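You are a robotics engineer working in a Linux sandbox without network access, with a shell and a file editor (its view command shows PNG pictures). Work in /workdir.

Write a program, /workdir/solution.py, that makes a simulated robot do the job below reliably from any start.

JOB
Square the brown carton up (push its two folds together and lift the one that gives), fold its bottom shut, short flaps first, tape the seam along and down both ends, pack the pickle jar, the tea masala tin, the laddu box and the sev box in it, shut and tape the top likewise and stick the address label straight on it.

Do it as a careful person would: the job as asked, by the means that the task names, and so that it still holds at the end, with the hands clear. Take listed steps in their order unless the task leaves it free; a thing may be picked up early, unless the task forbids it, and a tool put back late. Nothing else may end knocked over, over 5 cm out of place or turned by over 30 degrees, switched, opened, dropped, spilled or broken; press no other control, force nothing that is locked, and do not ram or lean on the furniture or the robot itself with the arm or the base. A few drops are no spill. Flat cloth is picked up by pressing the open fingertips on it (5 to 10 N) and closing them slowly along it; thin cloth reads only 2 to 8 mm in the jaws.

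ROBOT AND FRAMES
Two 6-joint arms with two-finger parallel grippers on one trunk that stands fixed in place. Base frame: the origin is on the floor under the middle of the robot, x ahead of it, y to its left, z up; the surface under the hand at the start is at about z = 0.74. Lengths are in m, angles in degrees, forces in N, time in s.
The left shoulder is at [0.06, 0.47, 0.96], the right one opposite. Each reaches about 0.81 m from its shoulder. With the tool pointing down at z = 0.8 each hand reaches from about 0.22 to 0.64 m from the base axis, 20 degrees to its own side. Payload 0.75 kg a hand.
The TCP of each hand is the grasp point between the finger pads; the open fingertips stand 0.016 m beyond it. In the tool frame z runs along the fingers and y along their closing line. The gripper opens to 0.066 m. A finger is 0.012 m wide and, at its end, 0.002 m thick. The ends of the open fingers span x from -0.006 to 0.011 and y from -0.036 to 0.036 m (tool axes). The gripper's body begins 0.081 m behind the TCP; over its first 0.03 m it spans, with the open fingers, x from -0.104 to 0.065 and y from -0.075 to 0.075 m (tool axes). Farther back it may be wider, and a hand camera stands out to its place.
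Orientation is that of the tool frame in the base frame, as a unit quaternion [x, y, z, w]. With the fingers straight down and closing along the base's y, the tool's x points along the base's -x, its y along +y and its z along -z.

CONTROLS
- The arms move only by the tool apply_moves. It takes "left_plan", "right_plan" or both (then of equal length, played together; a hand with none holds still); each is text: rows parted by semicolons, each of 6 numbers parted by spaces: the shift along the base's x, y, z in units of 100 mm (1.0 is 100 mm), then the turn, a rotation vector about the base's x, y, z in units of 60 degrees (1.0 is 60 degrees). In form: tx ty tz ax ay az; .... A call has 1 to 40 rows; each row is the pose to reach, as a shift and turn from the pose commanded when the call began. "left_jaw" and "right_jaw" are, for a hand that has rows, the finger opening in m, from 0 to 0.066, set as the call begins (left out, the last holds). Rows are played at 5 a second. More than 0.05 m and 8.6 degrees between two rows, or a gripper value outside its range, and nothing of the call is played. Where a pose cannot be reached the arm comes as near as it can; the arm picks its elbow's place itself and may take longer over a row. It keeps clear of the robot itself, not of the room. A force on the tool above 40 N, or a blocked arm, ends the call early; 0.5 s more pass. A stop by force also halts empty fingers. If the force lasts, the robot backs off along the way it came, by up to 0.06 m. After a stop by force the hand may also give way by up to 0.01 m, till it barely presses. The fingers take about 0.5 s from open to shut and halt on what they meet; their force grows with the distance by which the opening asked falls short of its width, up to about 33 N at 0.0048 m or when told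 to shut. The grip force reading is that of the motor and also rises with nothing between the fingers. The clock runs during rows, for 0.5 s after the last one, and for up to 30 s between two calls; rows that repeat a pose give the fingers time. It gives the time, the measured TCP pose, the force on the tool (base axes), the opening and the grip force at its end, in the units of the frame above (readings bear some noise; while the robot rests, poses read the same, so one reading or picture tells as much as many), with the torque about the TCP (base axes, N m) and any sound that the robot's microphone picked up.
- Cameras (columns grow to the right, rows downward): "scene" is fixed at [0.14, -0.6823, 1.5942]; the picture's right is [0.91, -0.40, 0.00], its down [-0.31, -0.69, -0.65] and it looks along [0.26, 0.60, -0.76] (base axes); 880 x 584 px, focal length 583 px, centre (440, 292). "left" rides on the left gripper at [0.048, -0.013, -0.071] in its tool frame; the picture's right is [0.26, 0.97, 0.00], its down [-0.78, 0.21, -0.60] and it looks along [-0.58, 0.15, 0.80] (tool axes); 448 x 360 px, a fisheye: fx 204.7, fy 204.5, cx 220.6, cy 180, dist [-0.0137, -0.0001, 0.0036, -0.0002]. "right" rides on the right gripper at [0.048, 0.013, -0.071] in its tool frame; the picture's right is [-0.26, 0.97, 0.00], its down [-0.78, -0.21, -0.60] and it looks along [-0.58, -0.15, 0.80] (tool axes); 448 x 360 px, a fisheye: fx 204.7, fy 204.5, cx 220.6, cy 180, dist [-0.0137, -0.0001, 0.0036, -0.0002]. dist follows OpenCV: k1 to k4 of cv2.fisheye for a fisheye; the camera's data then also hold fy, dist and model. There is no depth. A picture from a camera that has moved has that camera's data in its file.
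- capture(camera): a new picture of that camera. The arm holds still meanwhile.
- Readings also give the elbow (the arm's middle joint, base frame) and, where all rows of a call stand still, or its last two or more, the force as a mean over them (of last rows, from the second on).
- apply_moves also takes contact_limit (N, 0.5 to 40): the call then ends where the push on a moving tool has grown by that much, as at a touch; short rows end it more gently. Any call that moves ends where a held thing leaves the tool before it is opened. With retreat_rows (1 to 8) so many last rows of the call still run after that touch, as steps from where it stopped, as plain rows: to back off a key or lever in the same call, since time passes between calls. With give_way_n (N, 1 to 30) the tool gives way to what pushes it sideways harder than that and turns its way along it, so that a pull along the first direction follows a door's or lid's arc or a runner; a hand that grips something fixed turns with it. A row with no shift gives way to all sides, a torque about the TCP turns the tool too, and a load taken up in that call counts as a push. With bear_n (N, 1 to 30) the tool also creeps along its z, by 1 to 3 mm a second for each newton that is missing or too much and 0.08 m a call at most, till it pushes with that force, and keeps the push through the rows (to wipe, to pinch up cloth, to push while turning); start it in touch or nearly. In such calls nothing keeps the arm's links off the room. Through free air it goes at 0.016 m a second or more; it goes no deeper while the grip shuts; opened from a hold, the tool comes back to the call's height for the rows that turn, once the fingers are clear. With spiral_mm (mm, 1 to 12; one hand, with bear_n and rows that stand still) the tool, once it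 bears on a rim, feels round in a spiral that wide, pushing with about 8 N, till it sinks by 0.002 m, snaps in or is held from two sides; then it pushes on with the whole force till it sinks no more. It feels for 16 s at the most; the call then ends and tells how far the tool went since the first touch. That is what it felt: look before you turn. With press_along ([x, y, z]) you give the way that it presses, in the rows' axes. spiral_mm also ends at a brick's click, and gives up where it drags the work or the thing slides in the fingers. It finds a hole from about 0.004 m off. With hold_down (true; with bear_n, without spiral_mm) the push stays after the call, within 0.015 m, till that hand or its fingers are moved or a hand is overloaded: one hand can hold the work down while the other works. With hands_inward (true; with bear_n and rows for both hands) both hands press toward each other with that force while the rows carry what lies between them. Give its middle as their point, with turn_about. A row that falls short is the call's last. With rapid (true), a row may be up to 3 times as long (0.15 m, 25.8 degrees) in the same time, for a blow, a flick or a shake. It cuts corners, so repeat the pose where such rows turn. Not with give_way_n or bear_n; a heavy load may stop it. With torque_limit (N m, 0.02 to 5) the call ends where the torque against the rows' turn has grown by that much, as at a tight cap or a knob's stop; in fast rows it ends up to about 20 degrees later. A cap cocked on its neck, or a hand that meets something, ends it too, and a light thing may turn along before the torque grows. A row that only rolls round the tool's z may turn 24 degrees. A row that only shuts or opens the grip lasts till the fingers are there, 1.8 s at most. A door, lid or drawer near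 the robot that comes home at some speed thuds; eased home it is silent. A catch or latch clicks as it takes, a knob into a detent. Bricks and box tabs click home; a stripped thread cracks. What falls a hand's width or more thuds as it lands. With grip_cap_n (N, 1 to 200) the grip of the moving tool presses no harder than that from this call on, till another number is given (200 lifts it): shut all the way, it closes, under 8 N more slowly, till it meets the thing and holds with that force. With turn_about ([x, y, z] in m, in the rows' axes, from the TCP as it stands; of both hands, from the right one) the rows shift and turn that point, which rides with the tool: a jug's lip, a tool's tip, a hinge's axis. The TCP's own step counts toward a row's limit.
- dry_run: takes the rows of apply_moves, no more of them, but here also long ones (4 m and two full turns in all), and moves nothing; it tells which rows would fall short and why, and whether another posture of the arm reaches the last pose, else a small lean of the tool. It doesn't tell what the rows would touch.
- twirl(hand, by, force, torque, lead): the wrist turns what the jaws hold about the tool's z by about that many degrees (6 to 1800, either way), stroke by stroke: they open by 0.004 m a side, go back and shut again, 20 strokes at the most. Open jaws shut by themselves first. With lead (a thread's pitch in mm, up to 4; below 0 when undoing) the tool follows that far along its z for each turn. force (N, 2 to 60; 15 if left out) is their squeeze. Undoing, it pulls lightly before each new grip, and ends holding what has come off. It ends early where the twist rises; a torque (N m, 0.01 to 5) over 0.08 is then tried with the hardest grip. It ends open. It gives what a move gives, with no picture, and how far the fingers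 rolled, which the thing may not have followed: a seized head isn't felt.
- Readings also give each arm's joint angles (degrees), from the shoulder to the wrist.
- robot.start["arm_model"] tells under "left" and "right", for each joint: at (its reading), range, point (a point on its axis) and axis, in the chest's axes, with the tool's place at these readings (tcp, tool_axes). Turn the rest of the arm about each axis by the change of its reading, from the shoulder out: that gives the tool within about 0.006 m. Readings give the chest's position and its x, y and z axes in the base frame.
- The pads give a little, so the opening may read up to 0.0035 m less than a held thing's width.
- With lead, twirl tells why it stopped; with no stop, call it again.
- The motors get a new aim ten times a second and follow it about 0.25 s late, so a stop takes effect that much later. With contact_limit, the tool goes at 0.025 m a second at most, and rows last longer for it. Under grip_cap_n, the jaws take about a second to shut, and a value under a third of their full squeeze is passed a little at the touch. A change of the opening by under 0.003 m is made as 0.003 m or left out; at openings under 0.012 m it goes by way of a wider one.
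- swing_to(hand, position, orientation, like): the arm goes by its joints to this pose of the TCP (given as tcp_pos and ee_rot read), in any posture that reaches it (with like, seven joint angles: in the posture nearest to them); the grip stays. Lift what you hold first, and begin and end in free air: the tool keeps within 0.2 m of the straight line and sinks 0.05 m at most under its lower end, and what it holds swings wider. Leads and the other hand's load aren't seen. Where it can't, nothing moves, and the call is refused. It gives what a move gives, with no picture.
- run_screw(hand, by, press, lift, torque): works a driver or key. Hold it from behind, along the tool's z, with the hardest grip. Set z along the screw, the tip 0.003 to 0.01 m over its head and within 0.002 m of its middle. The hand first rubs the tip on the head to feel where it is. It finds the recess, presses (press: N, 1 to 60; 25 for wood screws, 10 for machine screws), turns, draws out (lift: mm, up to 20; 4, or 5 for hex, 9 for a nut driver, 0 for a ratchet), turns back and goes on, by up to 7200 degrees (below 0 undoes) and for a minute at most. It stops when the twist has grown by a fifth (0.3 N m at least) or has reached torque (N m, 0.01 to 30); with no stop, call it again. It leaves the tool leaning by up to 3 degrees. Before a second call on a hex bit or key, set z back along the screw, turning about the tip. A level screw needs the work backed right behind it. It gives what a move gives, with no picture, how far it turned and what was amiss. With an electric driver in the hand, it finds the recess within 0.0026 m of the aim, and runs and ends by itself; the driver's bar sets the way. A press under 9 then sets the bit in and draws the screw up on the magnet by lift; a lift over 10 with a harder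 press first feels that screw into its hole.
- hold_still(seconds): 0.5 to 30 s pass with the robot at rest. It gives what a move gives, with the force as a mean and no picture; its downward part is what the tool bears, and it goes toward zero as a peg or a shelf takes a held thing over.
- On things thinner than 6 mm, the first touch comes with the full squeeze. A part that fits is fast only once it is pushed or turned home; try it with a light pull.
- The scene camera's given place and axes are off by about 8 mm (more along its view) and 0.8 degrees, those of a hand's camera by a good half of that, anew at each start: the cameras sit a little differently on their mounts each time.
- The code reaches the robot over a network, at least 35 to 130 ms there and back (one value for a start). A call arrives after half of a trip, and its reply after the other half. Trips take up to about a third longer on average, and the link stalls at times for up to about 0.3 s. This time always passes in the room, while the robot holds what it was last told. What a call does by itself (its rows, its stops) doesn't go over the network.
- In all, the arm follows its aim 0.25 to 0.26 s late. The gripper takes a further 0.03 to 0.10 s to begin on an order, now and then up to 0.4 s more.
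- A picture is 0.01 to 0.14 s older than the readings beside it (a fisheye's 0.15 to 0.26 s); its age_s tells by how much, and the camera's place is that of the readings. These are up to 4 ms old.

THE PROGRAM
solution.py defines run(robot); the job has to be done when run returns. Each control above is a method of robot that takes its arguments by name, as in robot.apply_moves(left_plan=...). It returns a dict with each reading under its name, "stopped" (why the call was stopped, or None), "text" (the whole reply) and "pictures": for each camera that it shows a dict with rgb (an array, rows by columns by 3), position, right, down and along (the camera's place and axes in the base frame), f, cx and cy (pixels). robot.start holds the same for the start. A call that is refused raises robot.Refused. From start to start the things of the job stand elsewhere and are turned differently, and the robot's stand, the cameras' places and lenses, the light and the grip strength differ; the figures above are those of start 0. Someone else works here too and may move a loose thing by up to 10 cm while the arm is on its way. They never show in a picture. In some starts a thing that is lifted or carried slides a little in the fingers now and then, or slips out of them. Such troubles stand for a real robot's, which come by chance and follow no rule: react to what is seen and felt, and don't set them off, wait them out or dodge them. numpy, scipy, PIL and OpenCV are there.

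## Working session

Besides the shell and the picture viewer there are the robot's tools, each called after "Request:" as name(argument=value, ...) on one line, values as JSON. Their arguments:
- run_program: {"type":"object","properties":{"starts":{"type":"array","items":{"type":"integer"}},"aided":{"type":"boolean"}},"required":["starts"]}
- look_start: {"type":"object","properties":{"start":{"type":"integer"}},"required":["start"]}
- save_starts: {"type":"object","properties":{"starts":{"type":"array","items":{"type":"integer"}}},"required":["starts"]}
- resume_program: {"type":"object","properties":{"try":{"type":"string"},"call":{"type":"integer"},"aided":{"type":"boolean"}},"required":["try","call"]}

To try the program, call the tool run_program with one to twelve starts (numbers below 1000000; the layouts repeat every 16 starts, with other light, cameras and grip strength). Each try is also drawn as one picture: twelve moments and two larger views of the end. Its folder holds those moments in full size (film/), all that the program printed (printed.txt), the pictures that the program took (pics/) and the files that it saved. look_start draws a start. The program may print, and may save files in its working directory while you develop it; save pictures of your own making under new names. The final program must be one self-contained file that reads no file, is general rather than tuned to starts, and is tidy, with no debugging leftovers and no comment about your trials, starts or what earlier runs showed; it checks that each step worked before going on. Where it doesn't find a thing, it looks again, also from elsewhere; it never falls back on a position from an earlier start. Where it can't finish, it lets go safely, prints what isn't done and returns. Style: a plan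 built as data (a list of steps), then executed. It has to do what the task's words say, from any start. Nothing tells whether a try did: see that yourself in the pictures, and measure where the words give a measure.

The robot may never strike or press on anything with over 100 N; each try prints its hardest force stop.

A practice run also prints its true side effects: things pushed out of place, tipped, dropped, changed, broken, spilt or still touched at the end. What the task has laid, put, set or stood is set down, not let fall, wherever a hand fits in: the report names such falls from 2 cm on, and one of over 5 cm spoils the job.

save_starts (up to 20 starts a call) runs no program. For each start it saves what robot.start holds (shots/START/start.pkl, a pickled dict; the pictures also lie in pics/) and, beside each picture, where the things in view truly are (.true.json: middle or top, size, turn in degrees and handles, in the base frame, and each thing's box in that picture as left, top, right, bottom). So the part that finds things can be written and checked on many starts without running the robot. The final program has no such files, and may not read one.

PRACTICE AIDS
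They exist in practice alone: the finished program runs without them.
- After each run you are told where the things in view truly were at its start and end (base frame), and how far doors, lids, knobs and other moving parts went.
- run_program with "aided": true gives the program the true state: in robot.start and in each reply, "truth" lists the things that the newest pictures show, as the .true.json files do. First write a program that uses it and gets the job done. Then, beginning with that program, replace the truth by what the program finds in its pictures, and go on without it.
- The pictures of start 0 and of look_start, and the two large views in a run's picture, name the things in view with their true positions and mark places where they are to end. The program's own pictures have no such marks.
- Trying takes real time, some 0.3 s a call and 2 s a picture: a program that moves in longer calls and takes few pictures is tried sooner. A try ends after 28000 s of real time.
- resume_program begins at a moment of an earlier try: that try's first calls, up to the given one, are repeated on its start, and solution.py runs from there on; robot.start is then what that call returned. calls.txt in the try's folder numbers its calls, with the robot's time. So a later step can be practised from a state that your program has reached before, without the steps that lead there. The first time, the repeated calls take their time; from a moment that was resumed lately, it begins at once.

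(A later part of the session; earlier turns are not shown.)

```bash
cd /workdir; cat src/i_square.py src/j_carry.py
```

```text
# ---------------------------------------------------------------- squaring up

# The corner's angle, how hard the right and the left hand push the folds together and how far the right one leads upward.
OPENING = ((2, 0.004, 0.004, 0.002), (4, 0.008, 0.008, 0.008), (6, 0.012, 0.01, 0.008), (12, 0.013, 0.011, 0.003),
           (25, 0.009, 0.008, 0.002), (40, 0.005, 0.004, 0.0), (55, 0.003, 0.002, -0.001), (68, 0.002, 0.001, -0.003),
           (78, 0.002, 0.001, -0.006))


class Folds:
    """Poses of the hands at the two folds of the lying carton: shut fingers on the left, one pad on the right."""

    def __init__(self, carton, shift=0.0):
        self.first = carton
        self.frame = flat_pose(carton.x, carton.y, carton.yaw) @ Pose(X * (shift - self.middle(carton.corner)))

    @staticmethod
    def middle(corner):
        return (LENGTH + WIDTH * cos_sin(corner)[0]) / 2

    def carton(self, corner):
        x, y, _ = self.frame @ (X * self.middle(corner))
        return self.first.but(x=x, y=y, corner=corner)

    def hand(self, hand, option, corner, push, rise, width=None, lean=None):
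        across, sway, flip = option
        c, s = cos_sin(corner)
        if hand == "left":
            tip, offset, usual = vec(push, across, 0.0036), 0.002, -30
        else:
            span = vec(LENGTH + WIDTH * c, 0, WIDTH * s)
            tip, offset, usual = span - push * unit(span) + vec(0, across, BOARD), 0.033, np.interp(corner, (25, 90), (6, 30))
        R = turn(X, sway) @ turn(Y, usual if lean is None else lean)
        tip = tip + (rise + 0.006 * abs(R[2, 1])) * Z - R @ X * (offset if width is None else width / 2)
        return self.frame @ tool(tip, R @ -Z, R @ X * flip).ahead(-0.016)


def plan_opening(job):
    """How far the carton is to be slid once it is open, and how the hands are to stand at its folds."""
    start = job.carton.corner

    def worth(shift):
        folds = Folds(job.carton, shift)
        return min(0.03, *(job.carton_room(folds.carton(a)) for a in (78, 134))) - 0.1 * abs(folds.carton(90).y) - 0.02 * shift
    shift = max(np.linspace(0, 0.1, 11), key=worth)
    folds, slid = Folds(job.carton), Folds(job.carton, shift)

    def legs(hand, *option):
        poses = [folds.hand(hand, option, start, -0.012, rise) for rise in (0.06, 0.004)]
        poses += [folds.hand(hand, option, corner, 0, 0) for corner in (start, 40, 78)]
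        poses += [slid.hand(hand, option, corner, 0, 0) for corner in ((78, 105, 130) if hand == "right" else (78,))]
        return [Leg(poses, 0.066 * (hand == "right"), PANELS + ("table",))]
    choices = [{hand: job.ranked(hand, list(product([across], range(-30, 31, 15), (-1, 1))), legs,
                                 lambda across, sway, flip: 2e-4 * abs(sway) + 0.1 * abs(across))[0] for hand in HANDS}
               for across in np.linspace(-0.03, 0.03, 5)]
    best = max(choices, key=lambda choice: sum(min(worth, 0.008) + 0.1 * worth for worth, _ in choice.values()))
    LOG('  open', round(shift, 3), [(round(b[0], 4), b[1], explain(job, h, legs(h, *b[1]))) for h, b in best.items()])
    return shift, {hand: best[hand][1] for hand in HANDS}


def open_flat(job):
    """Pushes the folds together and lifts the right one till the carton leans the other way."""
    shift, options = plan_opening(job)
    start, folds = job.carton.corner, Folds(job.carton)
    level, bias = dict.fromkeys(HANDS, 0.0), dict.fromkeys(HANDS, 0.0)

    def at(hand, corner, push, rise, **form):
        return folds.hand(hand, options[hand], corner, push, rise + bias[hand], **form)

    def both(*place):
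        return {hand: at(hand, *place) for hand in HANDS}

    def miss(hand, corner):
        """How far a hand is above its fold, by its readings."""
        return job.pose(hand).p[2] - at(hand, corner, 0, level[hand] - bias[hand]).p[2]

    def follow(rows, **manner):
        job.move(left=[at("left", corner, push, 0) for corner, _, push, _ in rows],
                 right=[at("right", corner, push, rise) for corner, push, _, rise in rows], rest=1, free=False, **manner)

    job.travel(**both(start, -0.012, 0.06), jaws=dict.fromkeys(HANDS, 0.0), rest=2)
    job.confirm_carton(*HANDS)
    if start < 6:
        on_table = {"left": at("left", start, -0.012, -0.0016),
                    "right": at("right", start, -0.012, -BOARD - WIDTH * cos_sin(start)[1], width=0.0, lean=0)}
        for rise in (0.008, -0.006):
            job.move(**{hand: pose.shifted(rise * Z) for hand, pose in on_table.items()}, speed=0.05, rest=2, free=rise > 0)
        level = {hand: job.pose(hand).p[2] - pose.p[2] for hand, pose in on_table.items()}
        LOG('  level', level)
        level["right"] += (0.0, 0.0012, -0.0012)[job.attempt % 3]
        bias.update(level)
        job.move(**both(start, -0.012, 0.02))
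    job.move(jaws={"left": 0.0, "right": 0.066}, rest=3)
    for _ in range(4):
        job.move(**both(start, -0.016, 0.008), speed=0.06, rest=1)
        job.move(**both(start, -0.009, 0.002), speed=0.03, rest=1)
        job.move(**both(start, -0.002, 0.0), speed=0.03, rest=1, free=False)
        misses = {hand: miss(hand, start) for hand in HANDS}
        LOG('  misses', misses)
        if abs(misses["right"]) < 0.001 and abs(misses["left"]) < 0.0015:
            break
        bias.update({hand: bias[hand] - 0.8 * misses[hand] for hand in HANDS})

    rows = [row for row in OPENING if row[0] >= start - 1]
    follow([row for row in rows if row[0] <= 25] or rows[:1], speed=0.03)
    corner = max(25, rows[0][0])
    slack = sum((at(hand, corner, 0, 0).p - job.pose(hand).p) @ folds.frame.R[:, 0] * -SIDE[hand] for hand in HANDS)
    LOG('  opened', slack, miss("right", corner))
    if not -0.007 < slack < 0.011 or miss("right", corner) < -0.025:
        raise Failure("the fold did not lift")
    follow([row for row in rows if row[0] > 25], speed=0.04, contact_limit=22)
    if shift:
        job.move(left=at("left", 78, 0.001, 0.014), speed=0.04, free=False)
        folds = Folds(job.carton, shift)
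        job.move(left=at("left", 78, 0.001, 0.014), right=at("right", 78, 0.002, -0.005), speed=0.05, rest=1, free=False)
    job.move(right=at("right", 81, 0.002, -0.012), speed=0.03, rest=1, free=False)
    job.note_carton(folds.carton(80))
    job.move(left=at("left", 78, -0.014, 0.03), speed=0.1)
    job.park("left")
    job.move(right=[at("right", corner, 0, np.interp(corner, (88, 105), (-0.012, -0.006))) for corner in np.linspace(84, 128, 8)],
             speed=0.04, free=False)
    job.wait(6)
    job.move(right=[at("right", corner, 0, rise) for corner, rise in ((120, 0), (110, 0), (100, 0), (92, 0.003), (88, 0.04))],
             speed=0.05, rest=1)
    job.look(folds.carton(88), folds.carton(25))


def set_corners(job, seconds):
    """Leans the lying carton well past square with a fingertip on top, so that it springs back to square."""
    carton, folds = job.carton, Folds(job.carton)

    def at(corner, sink, lean, sway, flip):
        tip = vec(0.175, 0, BOARD) + (WIDTH + BOARD - sink) * vec(cos_sin(corner)[0], 0, cos_sin(corner)[1])
        return folds.frame @ tool(tip, turn(X, sway) @ turn(Y, lean) @ -Z, Y * flip).ahead(-0.016)

    def legs(hand, *option):
        return [Leg([at(*place, *option) for place in ((carton.corner, -0.03), (110, -0.04), (134, 0))], 0.0, PANELS)]
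    options = list(product((24, 12, 36, 0), (0, 15, 30), (1, -1)))
    choices = {hand: job.ranked(hand, options, legs, lambda lean, sway, flip: 2e-4 * (abs(lean - 24) + sway))[0] for hand in HANDS}
    LOG('  corners', choices)
    hand = "right" if choices["right"][0] > CRAMPED else "left"
    option = choices[hand][1]
    job.park(other(hand))
    job.travel(**{hand: at(carton.corner, -0.03, *option)}, jaws={hand: 0.0}, rest=1)
    job.move(**{hand: at(carton.corner, -0.008, *option)}, speed=0.05, rest=1)
    job.move(**{hand: [at(corner, 0.004, *option) for corner in np.linspace(carton.corner, 134, 8)]}, speed=0.05, free=False)
    job.wait(seconds)
    job.move(**{hand: [at(corner, 0, *option) for corner in np.linspace(134, 115, 4)] + [at(110, -0.04, *option)]}, speed=0.06)
    job.look(folds.carton(90))


def square_up(job):
    if job.carton.corner < 65:
        open_flat(job)
    for seconds in (5, 12, 25):
        if 65 <= job.carton.corner < 87:
            set_corners(job, seconds)
    if abs(job.carton.corner - 90) > 6:
        raise Failure("the carton isn't square")


# ---------------------------------------------------------------- carrying and turning the carton

def pinch(carton, wall, slant, flip, along):
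    """The tool's pose with its pads on a flap, the hand slanting along the hinge."""
    return carton.flap(wall) @ tool(vec(along, 0, FLAP - 0.016), turn(Y, slant) @ -Z, Y * flip)


def lifted(start, end, lift):
    return [start.toward(end, share).but(lift=lift * min(1, 8 * share, 8 * (1 - share))) for share in np.linspace(0, 1, 17)]


def free_spot(job, carton, xs, ys):
    """The carton at that one of the places where it has room, the first of each being the handiest."""
    return max((carton.but(x=x, y=y) for x, y in product(xs, ys)),
               key=lambda c: min(job.carton_room(c), 0.03) - 0.2 * np.hypot(c.x - xs[0], c.y - ys[0]))


def lying_spot(job, carton):
    return free_spot(job, carton.but(yaw=-90.0), (0.43, 0.445, 0.415), (0.0, 0.02, -0.02))


def carrying(job, end):
    """The room that the hands have to carry the carton by its short flaps, their grips and the carton's way."""
    start = job.carton
    way = [start.toward(start.but(left=0.0, right=0.0), share) for share in (0, 0.33, 0.67)]
    way += lifted(start.but(left=0.0, right=0.0), end.but(left=0.0, right=0.0), 0.015)

    def legs(hand, *option):
        poses = [pinch(carton, hand, *option) for carton in way[:1] + way[3::2]]
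        return [Leg([poses[0].ahead(-0.045), poses[0]], 0.04, [hand + " flap"]),
                Leg(poses, 0.0, ignore=PANELS)]
    options = product(range(-70, 71, 10), (1, -1), (-0.03, -0.015, 0, 0.015, 0.03))
    return *job.best_pair(options, legs, lambda slant, flip, along: 0.1 * abs(along)), way


def carry(job, end):
    """Takes the carton by its two short flaps and sets it down elsewhere."""
    start = job.carton
    room, grips, way = carrying(job, end)
    if room < CRAMPED:
        raise Failure("the hands have no room to carry the carton")

    def hands(carton, back=0.0):
        return {hand: pinch(carton, hand, *grips[hand]).ahead(-back) for hand in HANDS}
    job.travel(**hands(start, 0.045), jaws=dict.fromkeys(HANDS, 0.04), rest=1)
    job.move(**hands(start, 0.02), speed=0.06)
    job.move(**hands(start), speed=0.05, rest=1)
    job.move(jaws=dict.fromkeys(HANDS, 0.0), rest=4, free=False)
    if min(map(job.width, HANDS)) < 0.0012:
        raise Failure("a short flap was missed")
    job.guesses.append(way[-1])
    job.move(**{hand: [hands(carton)[hand] for carton in way] for hand in HANDS}, speed=0.08, spin=25, rest=1, free=False)
    job.note_carton(way[-1])
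    job.move(jaws=dict.fromkeys(HANDS, 0.03), rest=3)
    job.back_off(*HANDS)
    carton = job.look(way[-1], start)
    if carton.roll != end.roll or carton.pose.gap(way[-1].pose)[0] > 0.025 or abs(carton.yaw - end.yaw) > 10:
        raise Failure("the carton isn't where it was to be set")


def stand_up(job):
    """Stands the carton, working end up, clear of the goods and yet with all of it in the left arm's reach."""
    y = np.clip(min(job.places[name].p[1] for name in GOODS) - 0.225, -0.03, 0.01)
    x = min(0.375, 0.39 + 1.7 * y)
    end = free_spot(job, job.carton.but(roll=0.0, yaw=-90.0), (x, x - 0.015, x + 0.015), (y, y - 0.02, y + 0.02))
    if job.carton.roll and carrying(job, end)[0] < 0.003:
        carry(job, lying_spot(job, job.carton))
    carry(job, end)


def hug(carton, hand, splay, slant, flip, gap):
    """The tool's pose with open jaws astride a near upright edge, the edge of one pad on the end wall."""
    near = -X * SIDE[hand]
    c, s = cos_sin(splay)
    along = -(Y * s + near * c) * cos_sin(slant)[0] - Z * cos_sin(slant)[1]
    pose = tool(near * 0.041 + Y * (BOARD / 2 + gap) + Z * 0.008, along, (near * s - Y * c) * flip)
    return carton.panel(hand) @ pose @ Pose((0.006 * np.sign(pose.R[1, 0]), 0.033 * flip, -0.016))


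def hugging(job):
    """The room that the hands have to take the carton between them and lay it down, their grips and the carton's way."""
    start = job.carton
    way = lifted(start, lying_spot(job, start.but(roll=-90.0)), 0.008)

    def legs(hand, *option):
        return [Leg([hug(start, hand, *option, 0.008).ahead(-0.04), hug(start, hand, *option, 0)], 0.066, PANELS),
                Leg([hug(carton, hand, *option, -0.016) for carton in way[::2]], 0.066, ignore=PANELS)]
    return *job.best_pair(product((45, 50, 55), range(20, 51, 5), (1, -1)), legs,
                          lambda splay, slant, flip: 1e-4 * (abs(splay - 55) + abs(slant - 35))), way


def shove(job, distance):
    """Pushes the standing carton toward its far side with the open right hand."""
    carton, wall = job.carton, job.carton.panel("near")

    def legs(hand, *form):
        way = [tips_at(wall @ vec(0, out, -0.035), attitude(*form)) for out in (0.025, 0.007 - distance)]
        return [Leg(way[:1], 0.066), Leg(way, 0.066, ignore=PANELS)]
    way = legs("right", *job.choose("right", attitudes(wall.R[:, 1], (25, 35, 45), [0], (0, 180)), legs))[1].poses
    job.travel(right=way[0], jaws={"right": 0.066}, rest=1)
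    job.move(right=way[1], speed=0.05, rest=1)
    job.move(right=way[0])
    x, y, _ = carton.pose @ (distance * Y)
    job.look(carton.but(x=x, y=y))


def tip_over(job):
    """Takes the carton between both hands and lays it down, its taped end away from the robot."""
    if job.carton.roll:
        return
    room, grips, way = hugging(job)
    if room < 0.004:
        shove(job, 0.05)
        room, grips, way = hugging(job)
    if room < CRAMPED:
        raise Failure("the hands have no room to tip the carton over")
    start, end = way[0], way[-1]
    job.guesses += [end.flipped(), end.but(roll=0.0)]

    def hands(carton, gap, back=0.0):
        return {hand: hug(carton, hand, *grips[hand], gap).ahead(-back) for hand in HANDS}
    job.travel(**hands(start, 0.008, 0.04), jaws=dict.fromkeys(HANDS, 0.066), rest=1)
    job.move(**hands(start, 0.008), speed=0.05, rest=1)
    job.move(**hands(start, -0.016), speed=0.03, rest=2, free=False)
    job.move(**{hand: [hands(carton, -0.016)[hand] for carton in way] for hand in HANDS}, speed=0.07, spin=25, rest=1, free=False)
    job.move(**hands(end, 0.008), speed=0.05)
    job.note_carton(end.flipped())
    job.back_off(*HANDS)
    if job.look(end.flipped(), start.toward(end.but(roll=0.0), 0.3)).roll == 0:
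        raise Failure("the carton did not tip over")
```

```bash
cd /workdir; cat dev/lg; for s in 4 13; do echo == $s; W=260 dev/lg 76 $s | tail -22; done
```

```text
#!/bin/bash
# lg RUN [START] : condensed log
for d in /workdir/runs/$(printf %03d $((10#$1)))_start${2:-*}; do echo "# $(basename $d)"; grep -v "${V:- mv\|vantage}" $d/log.txt | cut -c1-${W:-170}; done
== 4
  track [144] (388 12 -88.8 th93.8 n-13 f4 l-0 r3 R0) q0.26 0.6s true (388 9 -89.2 th90.9 n0 f0 l1 r-1 R0)
  track [144] (388 12 -88.8 th93.8 n-13 f4 l-0 r3 R0) q0.26 0.4s true (388 9 -89.2 th90.9 n0 f0 l1 r-1 R0)
  track [147] (385 11 -89.1 th90.7 n-3 f2 l0 r-0 R0) q0.30 0.8s true (388 9 -89.2 th90.9 n0 f0 l1 r-1 R0)
  track [147] (385 11 -89.1 th90.7 n-3 f2 l0 r-0 R0) q0.30 0.7s true (388 9 -89.2 th90.9 n0 f0 l1 r-1 R0)
  track [150] (385 10 -89.1 th90.5 n-3 f2 l-0 r-0 R0) q0.34 0.9s true (388 9 -89.2 th90.9 n0 f0 l1 r-1 R0)
  track [150] (385 10 -89.1 th90.5 n-3 f2 l-0 r-0 R0) q0.34 1.1s true (388 9 -89.2 th90.9 n0 f0 l1 r-1 R0)
!! [150] recovery 2 Failure("the carton can't be made out") [('look', 1173)]
  track [158] (383 13 -89.4 th89.5 n-2 f-0 l3 r-2 R0) q0.29 1.0s true (388 9 -89.2 th90.9 n0 f0 l1 r-1 R0)
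  track [158] (383 13 -89.4 th89.5 n-2 f-0 l3 r-2 R0) q0.29 0.5s true (388 9 -89.2 th90.9 n0 f0 l1 r-1 R0)
  track [161] (385 11 -89.1 th90.4 n-2 f2 l1 r-0 R0) q0.33 0.8s true (388 9 -89.2 th90.9 n0 f0 l1 r-1 R0)
  track [161] (385 11 -89.1 th90.4 n-2 f2 l1 r-0 R0) q0.33 0.7s true (388 9 -89.2 th90.9 n0 f0 l1 r-1 R0)
  track [164] (385 10 -89.0 th90.4 n-3 f3 l-1 r1 R0) q0.34 1.7s true (388 9 -89.2 th90.9 n0 f0 l1 r-1 R0)
  track [164] (385 10 -89.0 th90.4 n-3 f3 l-1 r1 R0) q0.34 0.9s true (388 9 -89.2 th90.9 n0 f0 l1 r-1 R0)
!! [164] recovery 3 Failure("the carton can't be made out") [('look', 1173)]
  track [172] (384 13 -89.0 th89.3 n-3 f0 l2 r-3 R0) q0.28 0.5s true (388 9 -89.2 th90.9 n0 f0 l1 r-1 R0)
  track [172] (384 13 -89.0 th89.3 n-3 f0 l2 r-3 R0) q0.28 0.4s true (388 9 -89.2 th90.9 n0 f0 l1 r-1 R0)
  track [175] (386 11 -89.0 th90.4 n-3 f4 l1 r0 R0) q0.31 0.8s true (388 9 -89.2 th90.9 n0 f0 l1 r-1 R0)
  track [175] (386 11 -89.0 th90.4 n-3 f4 l1 r0 R0) q0.31 0.7s true (388 9 -89.2 th90.9 n0 f0 l1 r-1 R0)
  track [178] (385 11 -89.1 th90.2 n-3 f3 l1 r-0 R0) q0.34 1.0s true (388 9 -89.2 th90.9 n0 f0 l1 r-1 R0)
  track [178] (385 11 -89.1 th90.2 n-3 f3 l1 r-0 R0) q0.34 0.9s true (388 9 -89.2 th90.9 n0 f0 l1 r-1 R0)
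!! [178] recovery 4 Failure("the carton can't be made out") [('look', 1173)]
STOPPED at 3 stand it bottom up
== 13
  track [189] (386 10 -88.3 th83.2 n-2 f44 l-10 r-1 R0) q0.29 1.1s true (381 12 -88.9 th86.2 n1 f1 l1 r0 R0)
  track [189] (734 -139 -100.8 th156.7 n43 f20 l0 r-8 R90) q0.17 0.5s true (381 12 -88.9 th86.2 n1 f1 l1 r0 R0)
  track [192] (385 8 -88.2 th86.2 n-1 f45 l-8 r3 R0) q0.23 0.9s true (381 12 -88.9 th86.2 n1 f1 l1 r0 R0)
  track [192] (674 -101 -168.3 th55.6 n56 f87 l8 r-6 R90) q0.17 0.8s true (381 12 -88.9 th86.2 n1 f1 l1 r0 R0)
  track [195] (386 7 -88.4 th86.1 n0 f53 l-3 r4 R0) q0.30 1.1s true (381 13 -88.9 th86.2 n1 f1 l1 r0 R0)
  track [195] (386 7 -88.4 th86.1 n0 f53 l-3 r4 R0) q0.30 1.0s true (381 13 -88.9 th86.2 n1 f1 l1 r0 R0)
!! [195] recovery 2 Failure("the carton can't be made out") [('look', 1173)]
  track [203] (386 10 -88.3 th83.7 n-3 f43 l-12 r1 R0) q0.26 0.6s true (381 12 -88.9 th86.2 n1 f1 l1 r0 R0)
  track [203] (741 -96 -80.1 th103.0 n19 f21 l-3 r5 R90) q0.16 0.4s true (381 12 -88.9 th86.2 n1 f1 l1 r0 R0)
  track [206] (386 9 -88.2 th84.1 n0 f45 l-6 r1 R0) q0.25 0.8s true (381 12 -88.9 th86.2 n1 f1 l1 r0 R0)
  track [206] (677 -105 -168.3 th53.7 n59 f57 l9 r3 R90) q0.15 0.7s true (381 12 -88.9 th86.2 n1 f1 l1 r0 R0)
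  track [209] (386 6 -88.1 th86.1 n-0 f51 l-4 r4 R0) q0.31 1.0s true (381 13 -88.9 th86.2 n1 f1 l1 r0 R0)
  track [209] (386 6 -88.1 th86.1 n-0 f51 l-4 r4 R0) q0.31 0.9s true (381 13 -88.9 th86.2 n1 f1 l1 r0 R0)
!! [209] recovery 3 Failure("the carton can't be made out") [('look', 1173)]
  track [217] (386 10 -88.4 th83.8 n-2 f43 l-10 r-1 R0) q0.30 0.5s true (381 12 -88.9 th86.2 n1 f1 l1 r0 R0)
  track [217] (711 -104 -71.6 th126.3 n21 f15 l-7 r-28 R90) q0.12 0.5s true (381 12 -88.9 th86.2 n1 f1 l1 r0 R0)
  track [220] (385 6 -88.3 th86.4 n1 f50 l-9 r4 R0) q0.21 0.8s true (381 12 -88.9 th86.2 n1 f1 l1 r0 R0)
  track [220] (677 -110 -171.0 th54.7 n56 f54 l9 r-5 R90) q0.12 0.6s true (381 12 -88.9 th86.2 n1 f1 l1 r0 R0)
  track [223] (386 7 -88.4 th86.0 n0 f53 l-7 r4 R0) q0.27 1.0s true (381 13 -88.9 th86.2 n1 f1 l1 r0 R0)
  track [223] (386 7 -88.4 th86.0 n0 f53 l-7 r4 R0) q0.27 1.4s true (381 13 -88.9 th86.2 n1 f1 l1 r0 R0)
!! [223] recovery 4 Failure("the carton can't be made out") [('look', 1173)]
STOPPED at 3 stand it bottom up
```

```bash
cd /workdir; cat dev/off.py dev/t_track.py dev/harness.py | head -330; ls runs/076_start4 | head -30; ls runs/076_start4/v | head
```

```text
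from util import *
import mk
G={'__name__':'x'}; exec(mk.build([]),G); G['LOG']=lambda *a:None; globals().update({k:v for k,v in G.items() if not k.startswith('__')})
def state(run,n):
    job=G['_live'](pickle.load(open(rundir(run)+f'/state_{n}.pkl','rb')))['job']; job.state={h+'_width':0.066 for h in HANDS}; return job
def fakejob(n):
    job=G['_live'](pickle.load(open(f'/workdir/tmp/fake/{n}/job.pkl','rb')))['job']; job.state={h+'_width':0.066 for h in HANDS}; return job
# t_track.py run[/call] ... : re-run the tracker on kept cases, sheet of the last ones
from util import *
import time
G=load_src(); G['LOG']=print; globals().update(G)
def fmt(c): return '(%4.0f %4.0f %6.1f th%5.1f n%3.0f f%3.0f l%3.0f r%3.0f R%.0f)' % (c.x * 1000, c.y * 1000, *c[2:9]) if c else ''
ims=[]
for a in sys.argv[1:]:
    r,_,n=a.partition('/')
    for c in cases(rundir(r),'track',G):
        if n and int(c['id'][-4:]) not in map(int,n.split(',')): continue
        gs=[g.shut() if min(g[4:8])>=90 else g for g in c['guesses']]
        t0=time.time(); K,q=track_carton(c['views'],*gs)
        print(c['id'],fmt(K),'q%.2f'%q,'%.1fs'%(time.time()-t0),'true',fmt(c['truth']))
        for v in c['views'][-2:]:
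            ims.append(overlay(v,K.solids(),1.5,G=G))
            if n: ims.append(cv2.resize((np.dstack([v.colours['card']]*3)*255).astype(np.uint8),None,fx=1.5,fy=1.5))
sheet(ims[-8:],4,'/workdir/tmp/a.png',0.7)


# ================= dev harness (not in the final program)
import pickle, json, time, traceback, os, sys
np.set_printoptions(precision=4, suppress=True, linewidth=200)
OPT = globals().get('OPT', {})
FAKE = globals().get('FAKE')


class Spy:
    def __init__(self, robot):
        self._r, self.start, self.Refused = robot, robot.start, robot.Refused
        self.n = OPT.get('call', 0); self.last = robot.start
        self.truth = {t['name']: t for t in robot.start.get('truth', [])}; self.fresh = []
        self.f = open('log.pkl', 'wb'); self.tag = ''

    def __getattr__(self, name):
        def call(**kw):
            self.n += 1
            r = getattr(self._r, name)(**kw)
            if 'time_s' in r and 'left_tcp_pos' in r: self.last = r
            self.fresh = r.get('truth', []) or []
            for t in self.fresh: self.truth[t['name']] = t
            pickle.dump(dict(n=self.n, name=name, kw=kw, reply={k: v for k, v in r.items() if k != 'pictures'}, tag=self.tag,
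                             state={k: v for k, v in self.last.items() if k not in ('pictures', 'text', 'truth', 'arm_model')}), self.f)
            self.f.flush()
            if r.get('stopped'): LOG(f'  [{self.n}] stopped:', r['stopped'])
            if r.get('heard'): LOG(f'  [{self.n}] heard', r['heard'])
            return r
        return call


_logf = None


def LOG(*a):
    global _logf
    if _logf is None: _logf = open('log.txt', 'w')
    print(' '.join(str(x) for x in a).replace('np.float64', '').replace('np.int64', '').replace('0000000001', '').replace('00000', ''), file=_logf, flush=True)


def _plain(o):
    if isinstance(o, Carton): return {'__carton__': [float(x) for x in o]}
    if isinstance(o, dict): return {k: _plain(v) for k, v in o.items()}
    if isinstance(o, (list, tuple)): return type(o)(_plain(v) for v in o)
    if hasattr(o, '__dict__') and type(o).__name__ in globals() and not isinstance(o, np.ndarray):
        d = {k: _plain(v) for k, v in o.__dict__.items() if k not in ('robot', 'state', 'colours', 'evidences', 'views')}
        return {'__cls__': type(o).__name__, **d, **({'evidences': {}} if isinstance(o, View) else {})}
    return o


def _live(o):
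    if isinstance(o, dict):
        if '__carton__' in o: return Carton(*o['__carton__'])
        d = {k: _live(v) for k, v in o.items() if k != '__cls__'}
        if '__cls__' in o:
            if 'cylinder' in d: d['rounding'] = d['half'][0] if d.pop('cylinder') else 0.0
            obj = object.__new__(globals()[o['__cls__']]); obj.__dict__.update(d); return obj
        return d
    if isinstance(o, (list, tuple)): return type(o)(_live(v) for v in o)
    return o


def keep(kind, n, **things):
    if FAKE: return
    os.makedirs('v', exist_ok=True); pickle.dump(_plain(things), open(f'v/{n:04d}_{kind}.pkl', 'wb'))


_oldview = Rig.view


def _view(self, camera):
    v = _oldview(self, camera); v.n = self.robot.n; v.camera = camera
    v.truth = list(self.robot.fresh)
    if not FAKE:
        os.makedirs('v', exist_ok=True); pickle.dump(_plain(v), open(f'v/{self.robot.n:04d}_{camera}.pkl', 'wb'))
    return v


Rig.view = _view


def true_carton(T, guess):
    """Carton in the canonical frame nearest to guess, from a truth list; also the tilt that it can't express."""
    T = {t['name'].replace('brown carton', '').strip(): t for t in T if 'brown carton' in t['name']}
    th = T['left wall']['now'] if 'left wall' in T else 180 - T['back wall']['now'] if 'back wall' in T else None
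    if th is None: return None, 0
    c, s = cos_sin(th)
    W = {'front': vec(-0.07 * c, 0.07 * s + 0.002, 0), 'back': vec(0.07 * c, -0.07 * s - 0.002, 0),
         'left': vec(-0.105 - 0.002 * s, -0.002 * c, 0), 'right': vec(0.105 + 0.002 * s, 0.002 * c, 0)}
    out = []
    for n, t in T.items():
        w = n.split()
        if n == '': out.append((W['front'], t['centre']))
        elif w[-1] == 'wall': out.append((W[w[0]], t['centre']))
        elif w[-1] == 'flap': out.append((W[w[0]] + Z * (0.048 if w[0] in ('front', 'back') else 0.044) * (1 if w[1] == 'top' else -1), t['pivot']))
    if len(out) < 4: return None, 0
    a, b = np.array([o[0] for o in out]), np.array([o[1] for o in out])
    R = Rotation.align_vectors(b - b.mean(0), a - a.mean(0))[0].as_matrix(); p = b.mean(0) - R @ a.mean(0)
    if guess.under > 45: end, names = 'top', ('back', 'front', 'left', 'right'); th = 180 - th
    else: end, names = 'bottom', ('front', 'back', 'left', 'right'); R = R @ turn(X, 180)
    roll = np.degrees(np.arctan2(R[2, 1], R[2, 2])); snapped = 90.0 * round(roll / 90)
    flaps = [T.get(f'{n} {end} flap', {}).get('now', g) for n, g in zip(names, guess[4:8])]
    return Carton(p[0], p[1], heading(R[:, 0]), th, *flaps, snapped, guess.under), np.hypot(roll - snapped, np.degrees(R[2, 0]))


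def explain(job, hand, legs, beside=None):
    out = []
    for k, leg in enumerate(legs):
        angles, slack = job.ease(hand, leg.poses)
        spare = [joints_for(hand, p)[1] for p in leg.poses]
        out.append((slack, f'L{k} reach@{np.argmin(spare)}' if abs(min(spare) - 0.004 - slack) < 1e-9 else f'L{k} joints {angles.min(0).round()}..{angles.max(0).round()}'))
        balls = job.balls(hand, angles, leg.width)
        for name, solids in job.solids.items():
            if name in leg.ignore: continue
            f = FINGERS if name in leg.touch else 0
            for s in solids:
                d = s.distance(balls[:, f:, :3]) - balls[:, f:, 3]; i, j = np.unravel_index(d.argmin(), d.shape)
                out.append((d.min(), f'L{k}@{i} ball{j + f} {name}'))
        if beside is not None: out.append((apart(balls[:, None], beside).min() - 0.012, f'L{k} other arm'))
    d, text = min(out)
    return f'<{d * 1000:.0f} {text}>' if d < 0.006 else ''


def caller(): return [f.name for f in traceback.extract_stack() if f.name not in ('caller', 'choose', 'choose_pair', 'best_pair')][-1]


def troubled(job, e):
    tb = traceback.extract_tb(e.__traceback__)[1:]
    return ('  (again)',) if tb[0].name == 'logged' else (f'!! [{job.robot.n}] recovery {job.attempt}', repr(e), [(f.name, f.lineno) for f in tb])


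def fmt(c): return '(%.0f %.0f %.1f th%.1f n%.0f f%.0f l%.0f r%.0f R%.0f)' % (c.x * 1000, c.y * 1000, *c[2:9])


_track = track_carton


def track_carton(views, guesses, rigid=False):
    if FAKE: return guesses[0], 1.0
    t0 = time.time(); c, q = _track(views, guesses, rigid)
    T = {t['name']: t for v in views for t in v.truth}
    t, tilt = true_carton(list(T.values()), guesses[0]) if T else (None, 0)
    keep('track', views[-1].n, views=[f'{v.n:04d}_{v.camera}' for v in views], guesses=list(guesses), rigid=rigid, truth=t, found=c)
    LOG(f'  track [{views[-1].n}] {fmt(c)} q{q:.2f} {time.time() - t0:.1f}s' + (f' true {fmt(t)}' + (f' tilt {tilt:.0f}' if tilt > 2 else '') if t else ''))
    if t and OPT.get('truth') and (q < 0.55 or (np.abs(np.array(c[:9]) - t[:9]) > (0.012, 0.012, 3, 4, 15, 15, 15, 15, 1)).any()):
        LOG('    -> truth used'); return t, 1.0
    return c, q


def true_thing(T, name):
    t = {t['name']: t for t in T}.get('red tape gun' if name == GUN else name)
    if t is None: return None
    P = flat_pose(*t['centre'][:2], t['yaw'] + (90 if name == LABEL else 0), THINGS[name].level)
    return P @ Pose((0.141, -0.05, 0)) if name == GUN else P


_find = find_thing


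def find_thing(views, name, near=None, reach=0.12):
    if FAKE: return (near or true_thing(FAKE['world'], name)), 1.0
    t0 = time.time(); P, q = _find(views, name, near, reach)
    t = true_thing([t for v in views for t in v.truth], name)
    keep('find' + name[:3], views[-1].n, views=[f'{v.n:04d}_{v.camera}' for v in views], name=name, near=near, reach=reach, truth=t, found=P)
    LOG(f'  find [{views[-1].n}] {name} {(P.p[:2] * 1000).round(0)} {heading(P.R[:, 0]):.1f} q{q:.2f} {time.time() - t0:.1f}s'
        + (f' err {((P.p - t.p)[:2] * 1000).round(0)} {wrap(heading(P.R[:, 0]) - heading(t.R[:, 0]), 180):.1f}' if t else ''))
    if t and OPT.get('truth') and (P.gap(Pose(t.p, P.R))[0] > 0.012 or q < 0.45 or name not in (JAR, TIN) and abs(wrap(heading(P.R[:, 0]) - heading(t.R[:, 0]), 180)) > 5):
        return (t if near is None or t.gap(near)[1] < 90 else t @ Pose(R=turn(Z, 180))), 1.0
    return P, q


def true_gun(T, G0):
    t = {t['name']: t for t in T}.get('red tape gun')
    if t is None or not t.get('handles'): return None
    h, c = np.array(t['handles'][0]), np.array(t['centre']); d = G0.R.T @ (c - h)
    R = G0.R @ turn(Y, -np.degrees(np.arctan2(d[2], d[0]))); R = R @ turn(Z, heading(R.T @ (c - h)) - 10.25)
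    return Pose((h + c) / 2 - R @ vec(-0.188, 0.0415, 0), R)


_held = find_held


def find_held(view, name, expected, pivot, spread):
    if FAKE: return expected, 1.0
    P, q = _held(view, name, expected, pivot, spread); t = true_gun(view.truth, expected) if name == GUN else None
    keep('held' + name[:3], view.n, views=[f'{view.n:04d}_{view.camera}'], name=name, expected=expected, spread=spread, truth=t, found=P)
    def six(Q): return (Pose().to(expected.inv() @ Q) * np.repeat([1000, 57.3], 3)).round(0)
    LOG(f'  held [{view.n}] {name} {six(P)} q{q:.2f}' + (f' true {six(t)}' if t else ''))
    return (t, 1.0) if t and OPT.get('truth') else (P, q)


if FAKE:
    bare_spots = lambda job: []
    label_on_carton = lambda job: label_spots(job.carton)[0] if job.robot.tag[:5] == 'press' or 'LAID' in FAKE else FAKE.update(LAID=1)
_move = Rig.move


def _spied(self, *a, **k):
    try: _move(self, *a, **k)
    finally:
        if OPT.get('spy') and not FAKE and self.robot.n >= OPT.get('spy') and self.carton is not None:
            v = self.view('scene'); t, tilt = true_carton(v.truth, self.carton); text = fmt(t) + f' tilt {tilt:.0f}' if t else ''
            if t and self.held.get('right', [0])[0] == GUN:
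                E = self.pose('right') @ self.held['right'][1].inv(); g = true_gun(v.truth, E)
                for name, P in (('told', self.goal('right') @ self.held['right'][1].inv()), ('true', g)):
                    if P is not None:
                        P = (t.top if name == 'true' else self.carton.top).inv() @ P
                        text += f' {name} {(P.p * 1000).round(0)} lean {np.degrees(np.arctan2(P.R[0, 0], -P.R[2, 0])):.0f}'
            LOG(f'     spy [{v.n}]', text)


Rig.move = _spied


def run(robot):
    robot = Spy(robot); first = 0; t0 = time.time()
    if 'call' in OPT:
        S = _live(pickle.load(open(f'/workdir/runs/{OPT["try"]}/state_{OPT["call"]}.pkl', 'rb')))
        job, first = S['job'], OPT.get('first', S['index']); job.robot, job.state = robot, robot.start
        for k, v in Job(robot if FAKE else type('R', (), dict(start={**robot.start, 'pictures': S.get('pictures') or pickle.load(open('/workdir/shots/0/start.pkl', 'rb'))['pictures']}))).__dict__.items(): job.__dict__.setdefault(k, v)
    else:
        job = Job(robot)
    for index in range(first, OPT.get('last', len(PLAN) - 1) + 1):
        words, step, *arguments = PLAN[index]; robot.tag = words
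        LOG(f'== {index} {words} [{robot.n}] sim {robot.last["time_s"]:.0f} real {time.time() - t0:.0f}')
        if FAKE and FAKE['before'](job, index): continue
        if not FAKE: pickle.dump(_plain(dict(job=job, index=index)), open(f'state_{robot.n}.pkl', 'wb'))

        def logged(job, *arguments):
            try: step(job, *arguments)
            except Exception as e:
                LOG(f'!! [{robot.n}] attempt {job.attempt}', repr(e), [(f.name, f.lineno) for f in traceback.extract_tb(e.__traceback__)[1:]])
                if OPT.get('once') or FAKE: raise SystemExit from e
                raise
        try: trouble = carry_out(job, logged, *arguments)
        except SystemExit as e:
            trouble = e
            if not isinstance(e.__cause__, (Failure, robot.Refused)): LOG(traceback.format_exc())
            if not FAKE: job.view('scene')
        if trouble is not None:
            LOG('STOPPED at', index, words)
            if not FAKE and not OPT.get('once'): give_up(job, trouble, index)
            return
    if not FAKE: pickle.dump(_plain(dict(job=job, index=index + 1)), open(f'state_{robot.n}.pkl', 'wb'))
    LOG(f'== END [{robot.n}] sim {robot.last["time_s"]:.0f} real {time.time() - t0:.0f}')
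    if 'after' in globals(): after(job)
calls.txt
film
film.png
log.pkl
log.txt
pics
printed.txt
solution.py
state_0.pkl
state_32.pkl
state_42.pkl
state_99.pkl
v
0001_scene.pkl
0002_right.pkl
0005_right.pkl
0007_right.pkl
0009_right.pkl
0011_right.pkl
0013_right.pkl
0015_right.pkl
0017_right.pkl
0020_left.pkl
```

```bash
cd /workdir; for s in 0 2 3 4 5 9 13 14; do echo == $s; grep -h "^!!\|^STOP\|^==\|^--" runs/076_start$s/log.txt | cut -c1-150 | head -14; done
```

```text
== 0
== 0 find the flat carton [0] sim 0 real 0
== 1 find the other things [32] sim 51 real 88
== 2 square the carton up [40] sim 62 real 113
== 3 stand it bottom up [76] sim 139 real 236
== 4 bring the carton to the tape gun for its bottom [86] sim 164 real 279
== 5 fold the bottom's short flaps [96] sim 185 real 312
!! [103] attempt 0 Failure("the short flaps don't stay folded") [('fold_short_flaps', 1606)]
!! [118] attempt 1 Failure("the short flaps don't stay folded") [('fold_short_flaps', 1606)]
!! [133] attempt 2 Failure("the short flaps don't stay folded") [('fold_short_flaps', 1606)]
!! [148] attempt 3 Failure("the short flaps don't stay folded") [('fold_short_flaps', 1606)]
!! [163] attempt 4 Failure("the short flaps don't stay folded") [('fold_short_flaps', 1606)]
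STOPPED at 5 fold the bottom's short flaps
== 2
== 0 find the flat carton [0] sim 0 real 0
== 1 find the other things [44] sim 75 real 128
== 2 square the carton up [52] sim 88 real 150
!! [64] attempt 0 Failure('a move was stopped in row 6 (left hand): the force on the tool passed its limit at 42 N (the readings are from after the st
!! [91] attempt 1 Failure('a move was stopped in row 3 (left hand): the force on the tool passed its limit at 51 N (the readings are from after the st
!! [118] attempt 2 Failure('the fold did not lift') [('square_up', 1420), ('open_flat', 1376)]
!! [141] attempt 3 Failure('a move was stopped in row 4 (left hand): the force on the tool passed its limit at 40 N (the readings are from after the s
!! [160] attempt 4 Failure('the fold did not lift') [('square_up', 1420), ('open_flat', 1376)]
STOPPED at 2 square the carton up
== 3
== 0 find the flat carton [0] sim 0 real 0
== 1 find the other things [32] sim 49 real 87
!! [58] attempt 0 Failure("the address label can't be found") [('survey', 1265), ('find', 1193)]
== 2 square the carton up [82] sim 120 real 214
!! [100] attempt 0 Failure('a move was stopped in row 12 (right hand): the force on the tool changed by as much as was asked') [('square_up', 1420), (
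!! [120] attempt 1 Failure('a move was stopped in row 12 (right hand): the force on the tool changed by as much as was asked') [('square_up', 1420), (
!! [140] attempt 2 Failure('a move was stopped in row 14 (right hand): the force on the tool changed by as much as was asked') [('square_up', 1420), (
!! [168] attempt 3 Failure('the fold did not lift') [('square_up', 1420), ('open_flat', 1376)]
!! [187] attempt 4 Failure('the fold did not lift') [('square_up', 1420), ('open_flat', 1376)]
STOPPED at 2 square the carton up
== 4
== 0 find the flat carton [0] sim 0 real 0
== 1 find the other things [32] sim 48 real 85
== 2 square the carton up [42] sim 64 real 112
!! [59] attempt 0 Failure('the fold did not lift') [('square_up', 1420), ('open_flat', 1376)]
== 3 stand it bottom up [99] sim 169 real 280
!! [102] attempt 0 Failure('a move was out of reach') [('stand_up', 1494), ('carry', 1474), ('_spied', 2347), ('move', 427), ('_play', 623)]
!! [136] attempt 1 Failure("the carton can't be made out") [('stand_up', 1495), ('carry', 1483), ('look', 1173)]
!! [150] recovery 2 Failure("the carton can't be made out") [('look', 1173)]
!! [164] recovery 3 Failure("the carton can't be made out") [('look', 1173)]
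!! [178] recovery 4 Failure("the carton can't be made out") [('look', 1173)]
STOPPED at 3 stand it bottom up
== 5
== 0 find the flat carton [0] sim 0 real 0
== 1 find the other things [32] sim 51 real 86
== 2 square the carton up [54] sim 81 real 139
== 3 stand it bottom up [77] sim 130 real 220
== 4 bring the carton to the tape gun for its bottom [97] sim 177 real 297
== 5 fold the bottom's short flaps [107] sim 199 real 321
!! [114] attempt 0 Failure("the short flaps don't stay folded") [('fold_short_flaps', 1606)]
!! [129] attempt 1 Failure("the short flaps don't stay folded") [('fold_short_flaps', 1606)]
== 6 fold the bottom's long flaps [144] sim 294 real 436
== 7 tape the bottom [161] sim 342 real 496
== 8 tip the carton over [201] sim 445 real 623
== 9 stand it on its bottom [210] sim 466 real 646
== 10 spread the short flaps [220] sim 492 real 675
== 11 spread the long flaps [227] sim 507 real 691
== 9
== 0 find the flat carton [0] sim 0 real 0
== 1 find the other things [34] sim 53 real 91
== 2 square the carton up [42] sim 65 real 111
!! [53] attempt 0 Failure('the fold did not lift') [('square_up', 1420), ('open_flat', 1376)]
!! [72] attempt 1 Failure('the fold did not lift') [('square_up', 1420), ('open_flat', 1376)]
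== 3 stand it bottom up [112] sim 201 real 311
== 4 bring the carton to the tape gun for its bottom [132] sim 247 real 376
== 5 fold the bottom's short flaps [142] sim 271 real 405
!! [149] attempt 0 Failure("the short flaps don't stay folded") [('fold_short_flaps', 1606)]
== 6 fold the bottom's long flaps [164] sim 331 real 465
!! [181] attempt 0 Failure("the long flaps don't stay folded") [('fold_long_flaps', 1677)]
== 7 tape the bottom [206] sim 442 real 601
!! [212] attempt 0 Failure('a move was stopped in row 5 (right hand): the force on the tool passed its limit at 46 N (the readings are from after the 
!! [226] attempt 1 Failure('a move was stopped in row 4 (right hand): the force on the tool passed its limit at 46 N (the readings are from after the 
== 13
== 0 find the flat carton [0] sim 0 real 0
== 1 find the other things [46] sim 65 real 115
!! [72] attempt 0 Failure("the address label can't be found") [('survey', 1265), ('find', 1193)]
!! [106] attempt 1 Failure("the address label can't be found") [('survey', 1265), ('find', 1193)]
== 2 square the carton up [124] sim 175 real 313
== 3 stand it bottom up [147] sim 222 real 379
!! [147] attempt 0 Failure('the hands have no room to carry the carton') [('stand_up', 1494), ('carry', 1468)]
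!! [181] attempt 1 Failure("the carton can't be made out") [('stand_up', 1495), ('carry', 1483), ('look', 1173)]
!! [195] recovery 2 Failure("the carton can't be made out") [('look', 1173)]
!! [209] recovery 3 Failure("the carton can't be made out") [('look', 1173)]
!! [223] recovery 4 Failure("the carton can't be made out") [('look', 1173)]
STOPPED at 3 stand it bottom up
== 14
== 0 find the flat carton [0] sim 0 real 0
== 1 find the other things [32] sim 46 real 85
== 2 square the carton up [44] sim 64 real 116
!! [58] attempt 0 Failure('the fold did not lift') [('square_up', 1420), ('open_flat', 1376)]
!! [98] attempt 1 Failure("the carton isn't square") [('square_up', 1425)]
== 3 stand it bottom up [126] sim 214 real 336
!! [152] attempt 0 Failure("the carton can't be made out") [('stand_up', 1495), ('carry', 1483), ('look', 1173)]
!! [166] recovery 1 Failure("the carton can't be made out") [('look', 1173)]
!! [180] recovery 2 Failure("the carton can't be made out") [('look', 1173)]
!! [194] recovery 3 Failure("the carton can't be made out") [('look', 1173)]
!! [208] recovery 4 Failure("the carton can't be made out") [('look', 1173)]
STOPPED at 3 stand it bottom up
```

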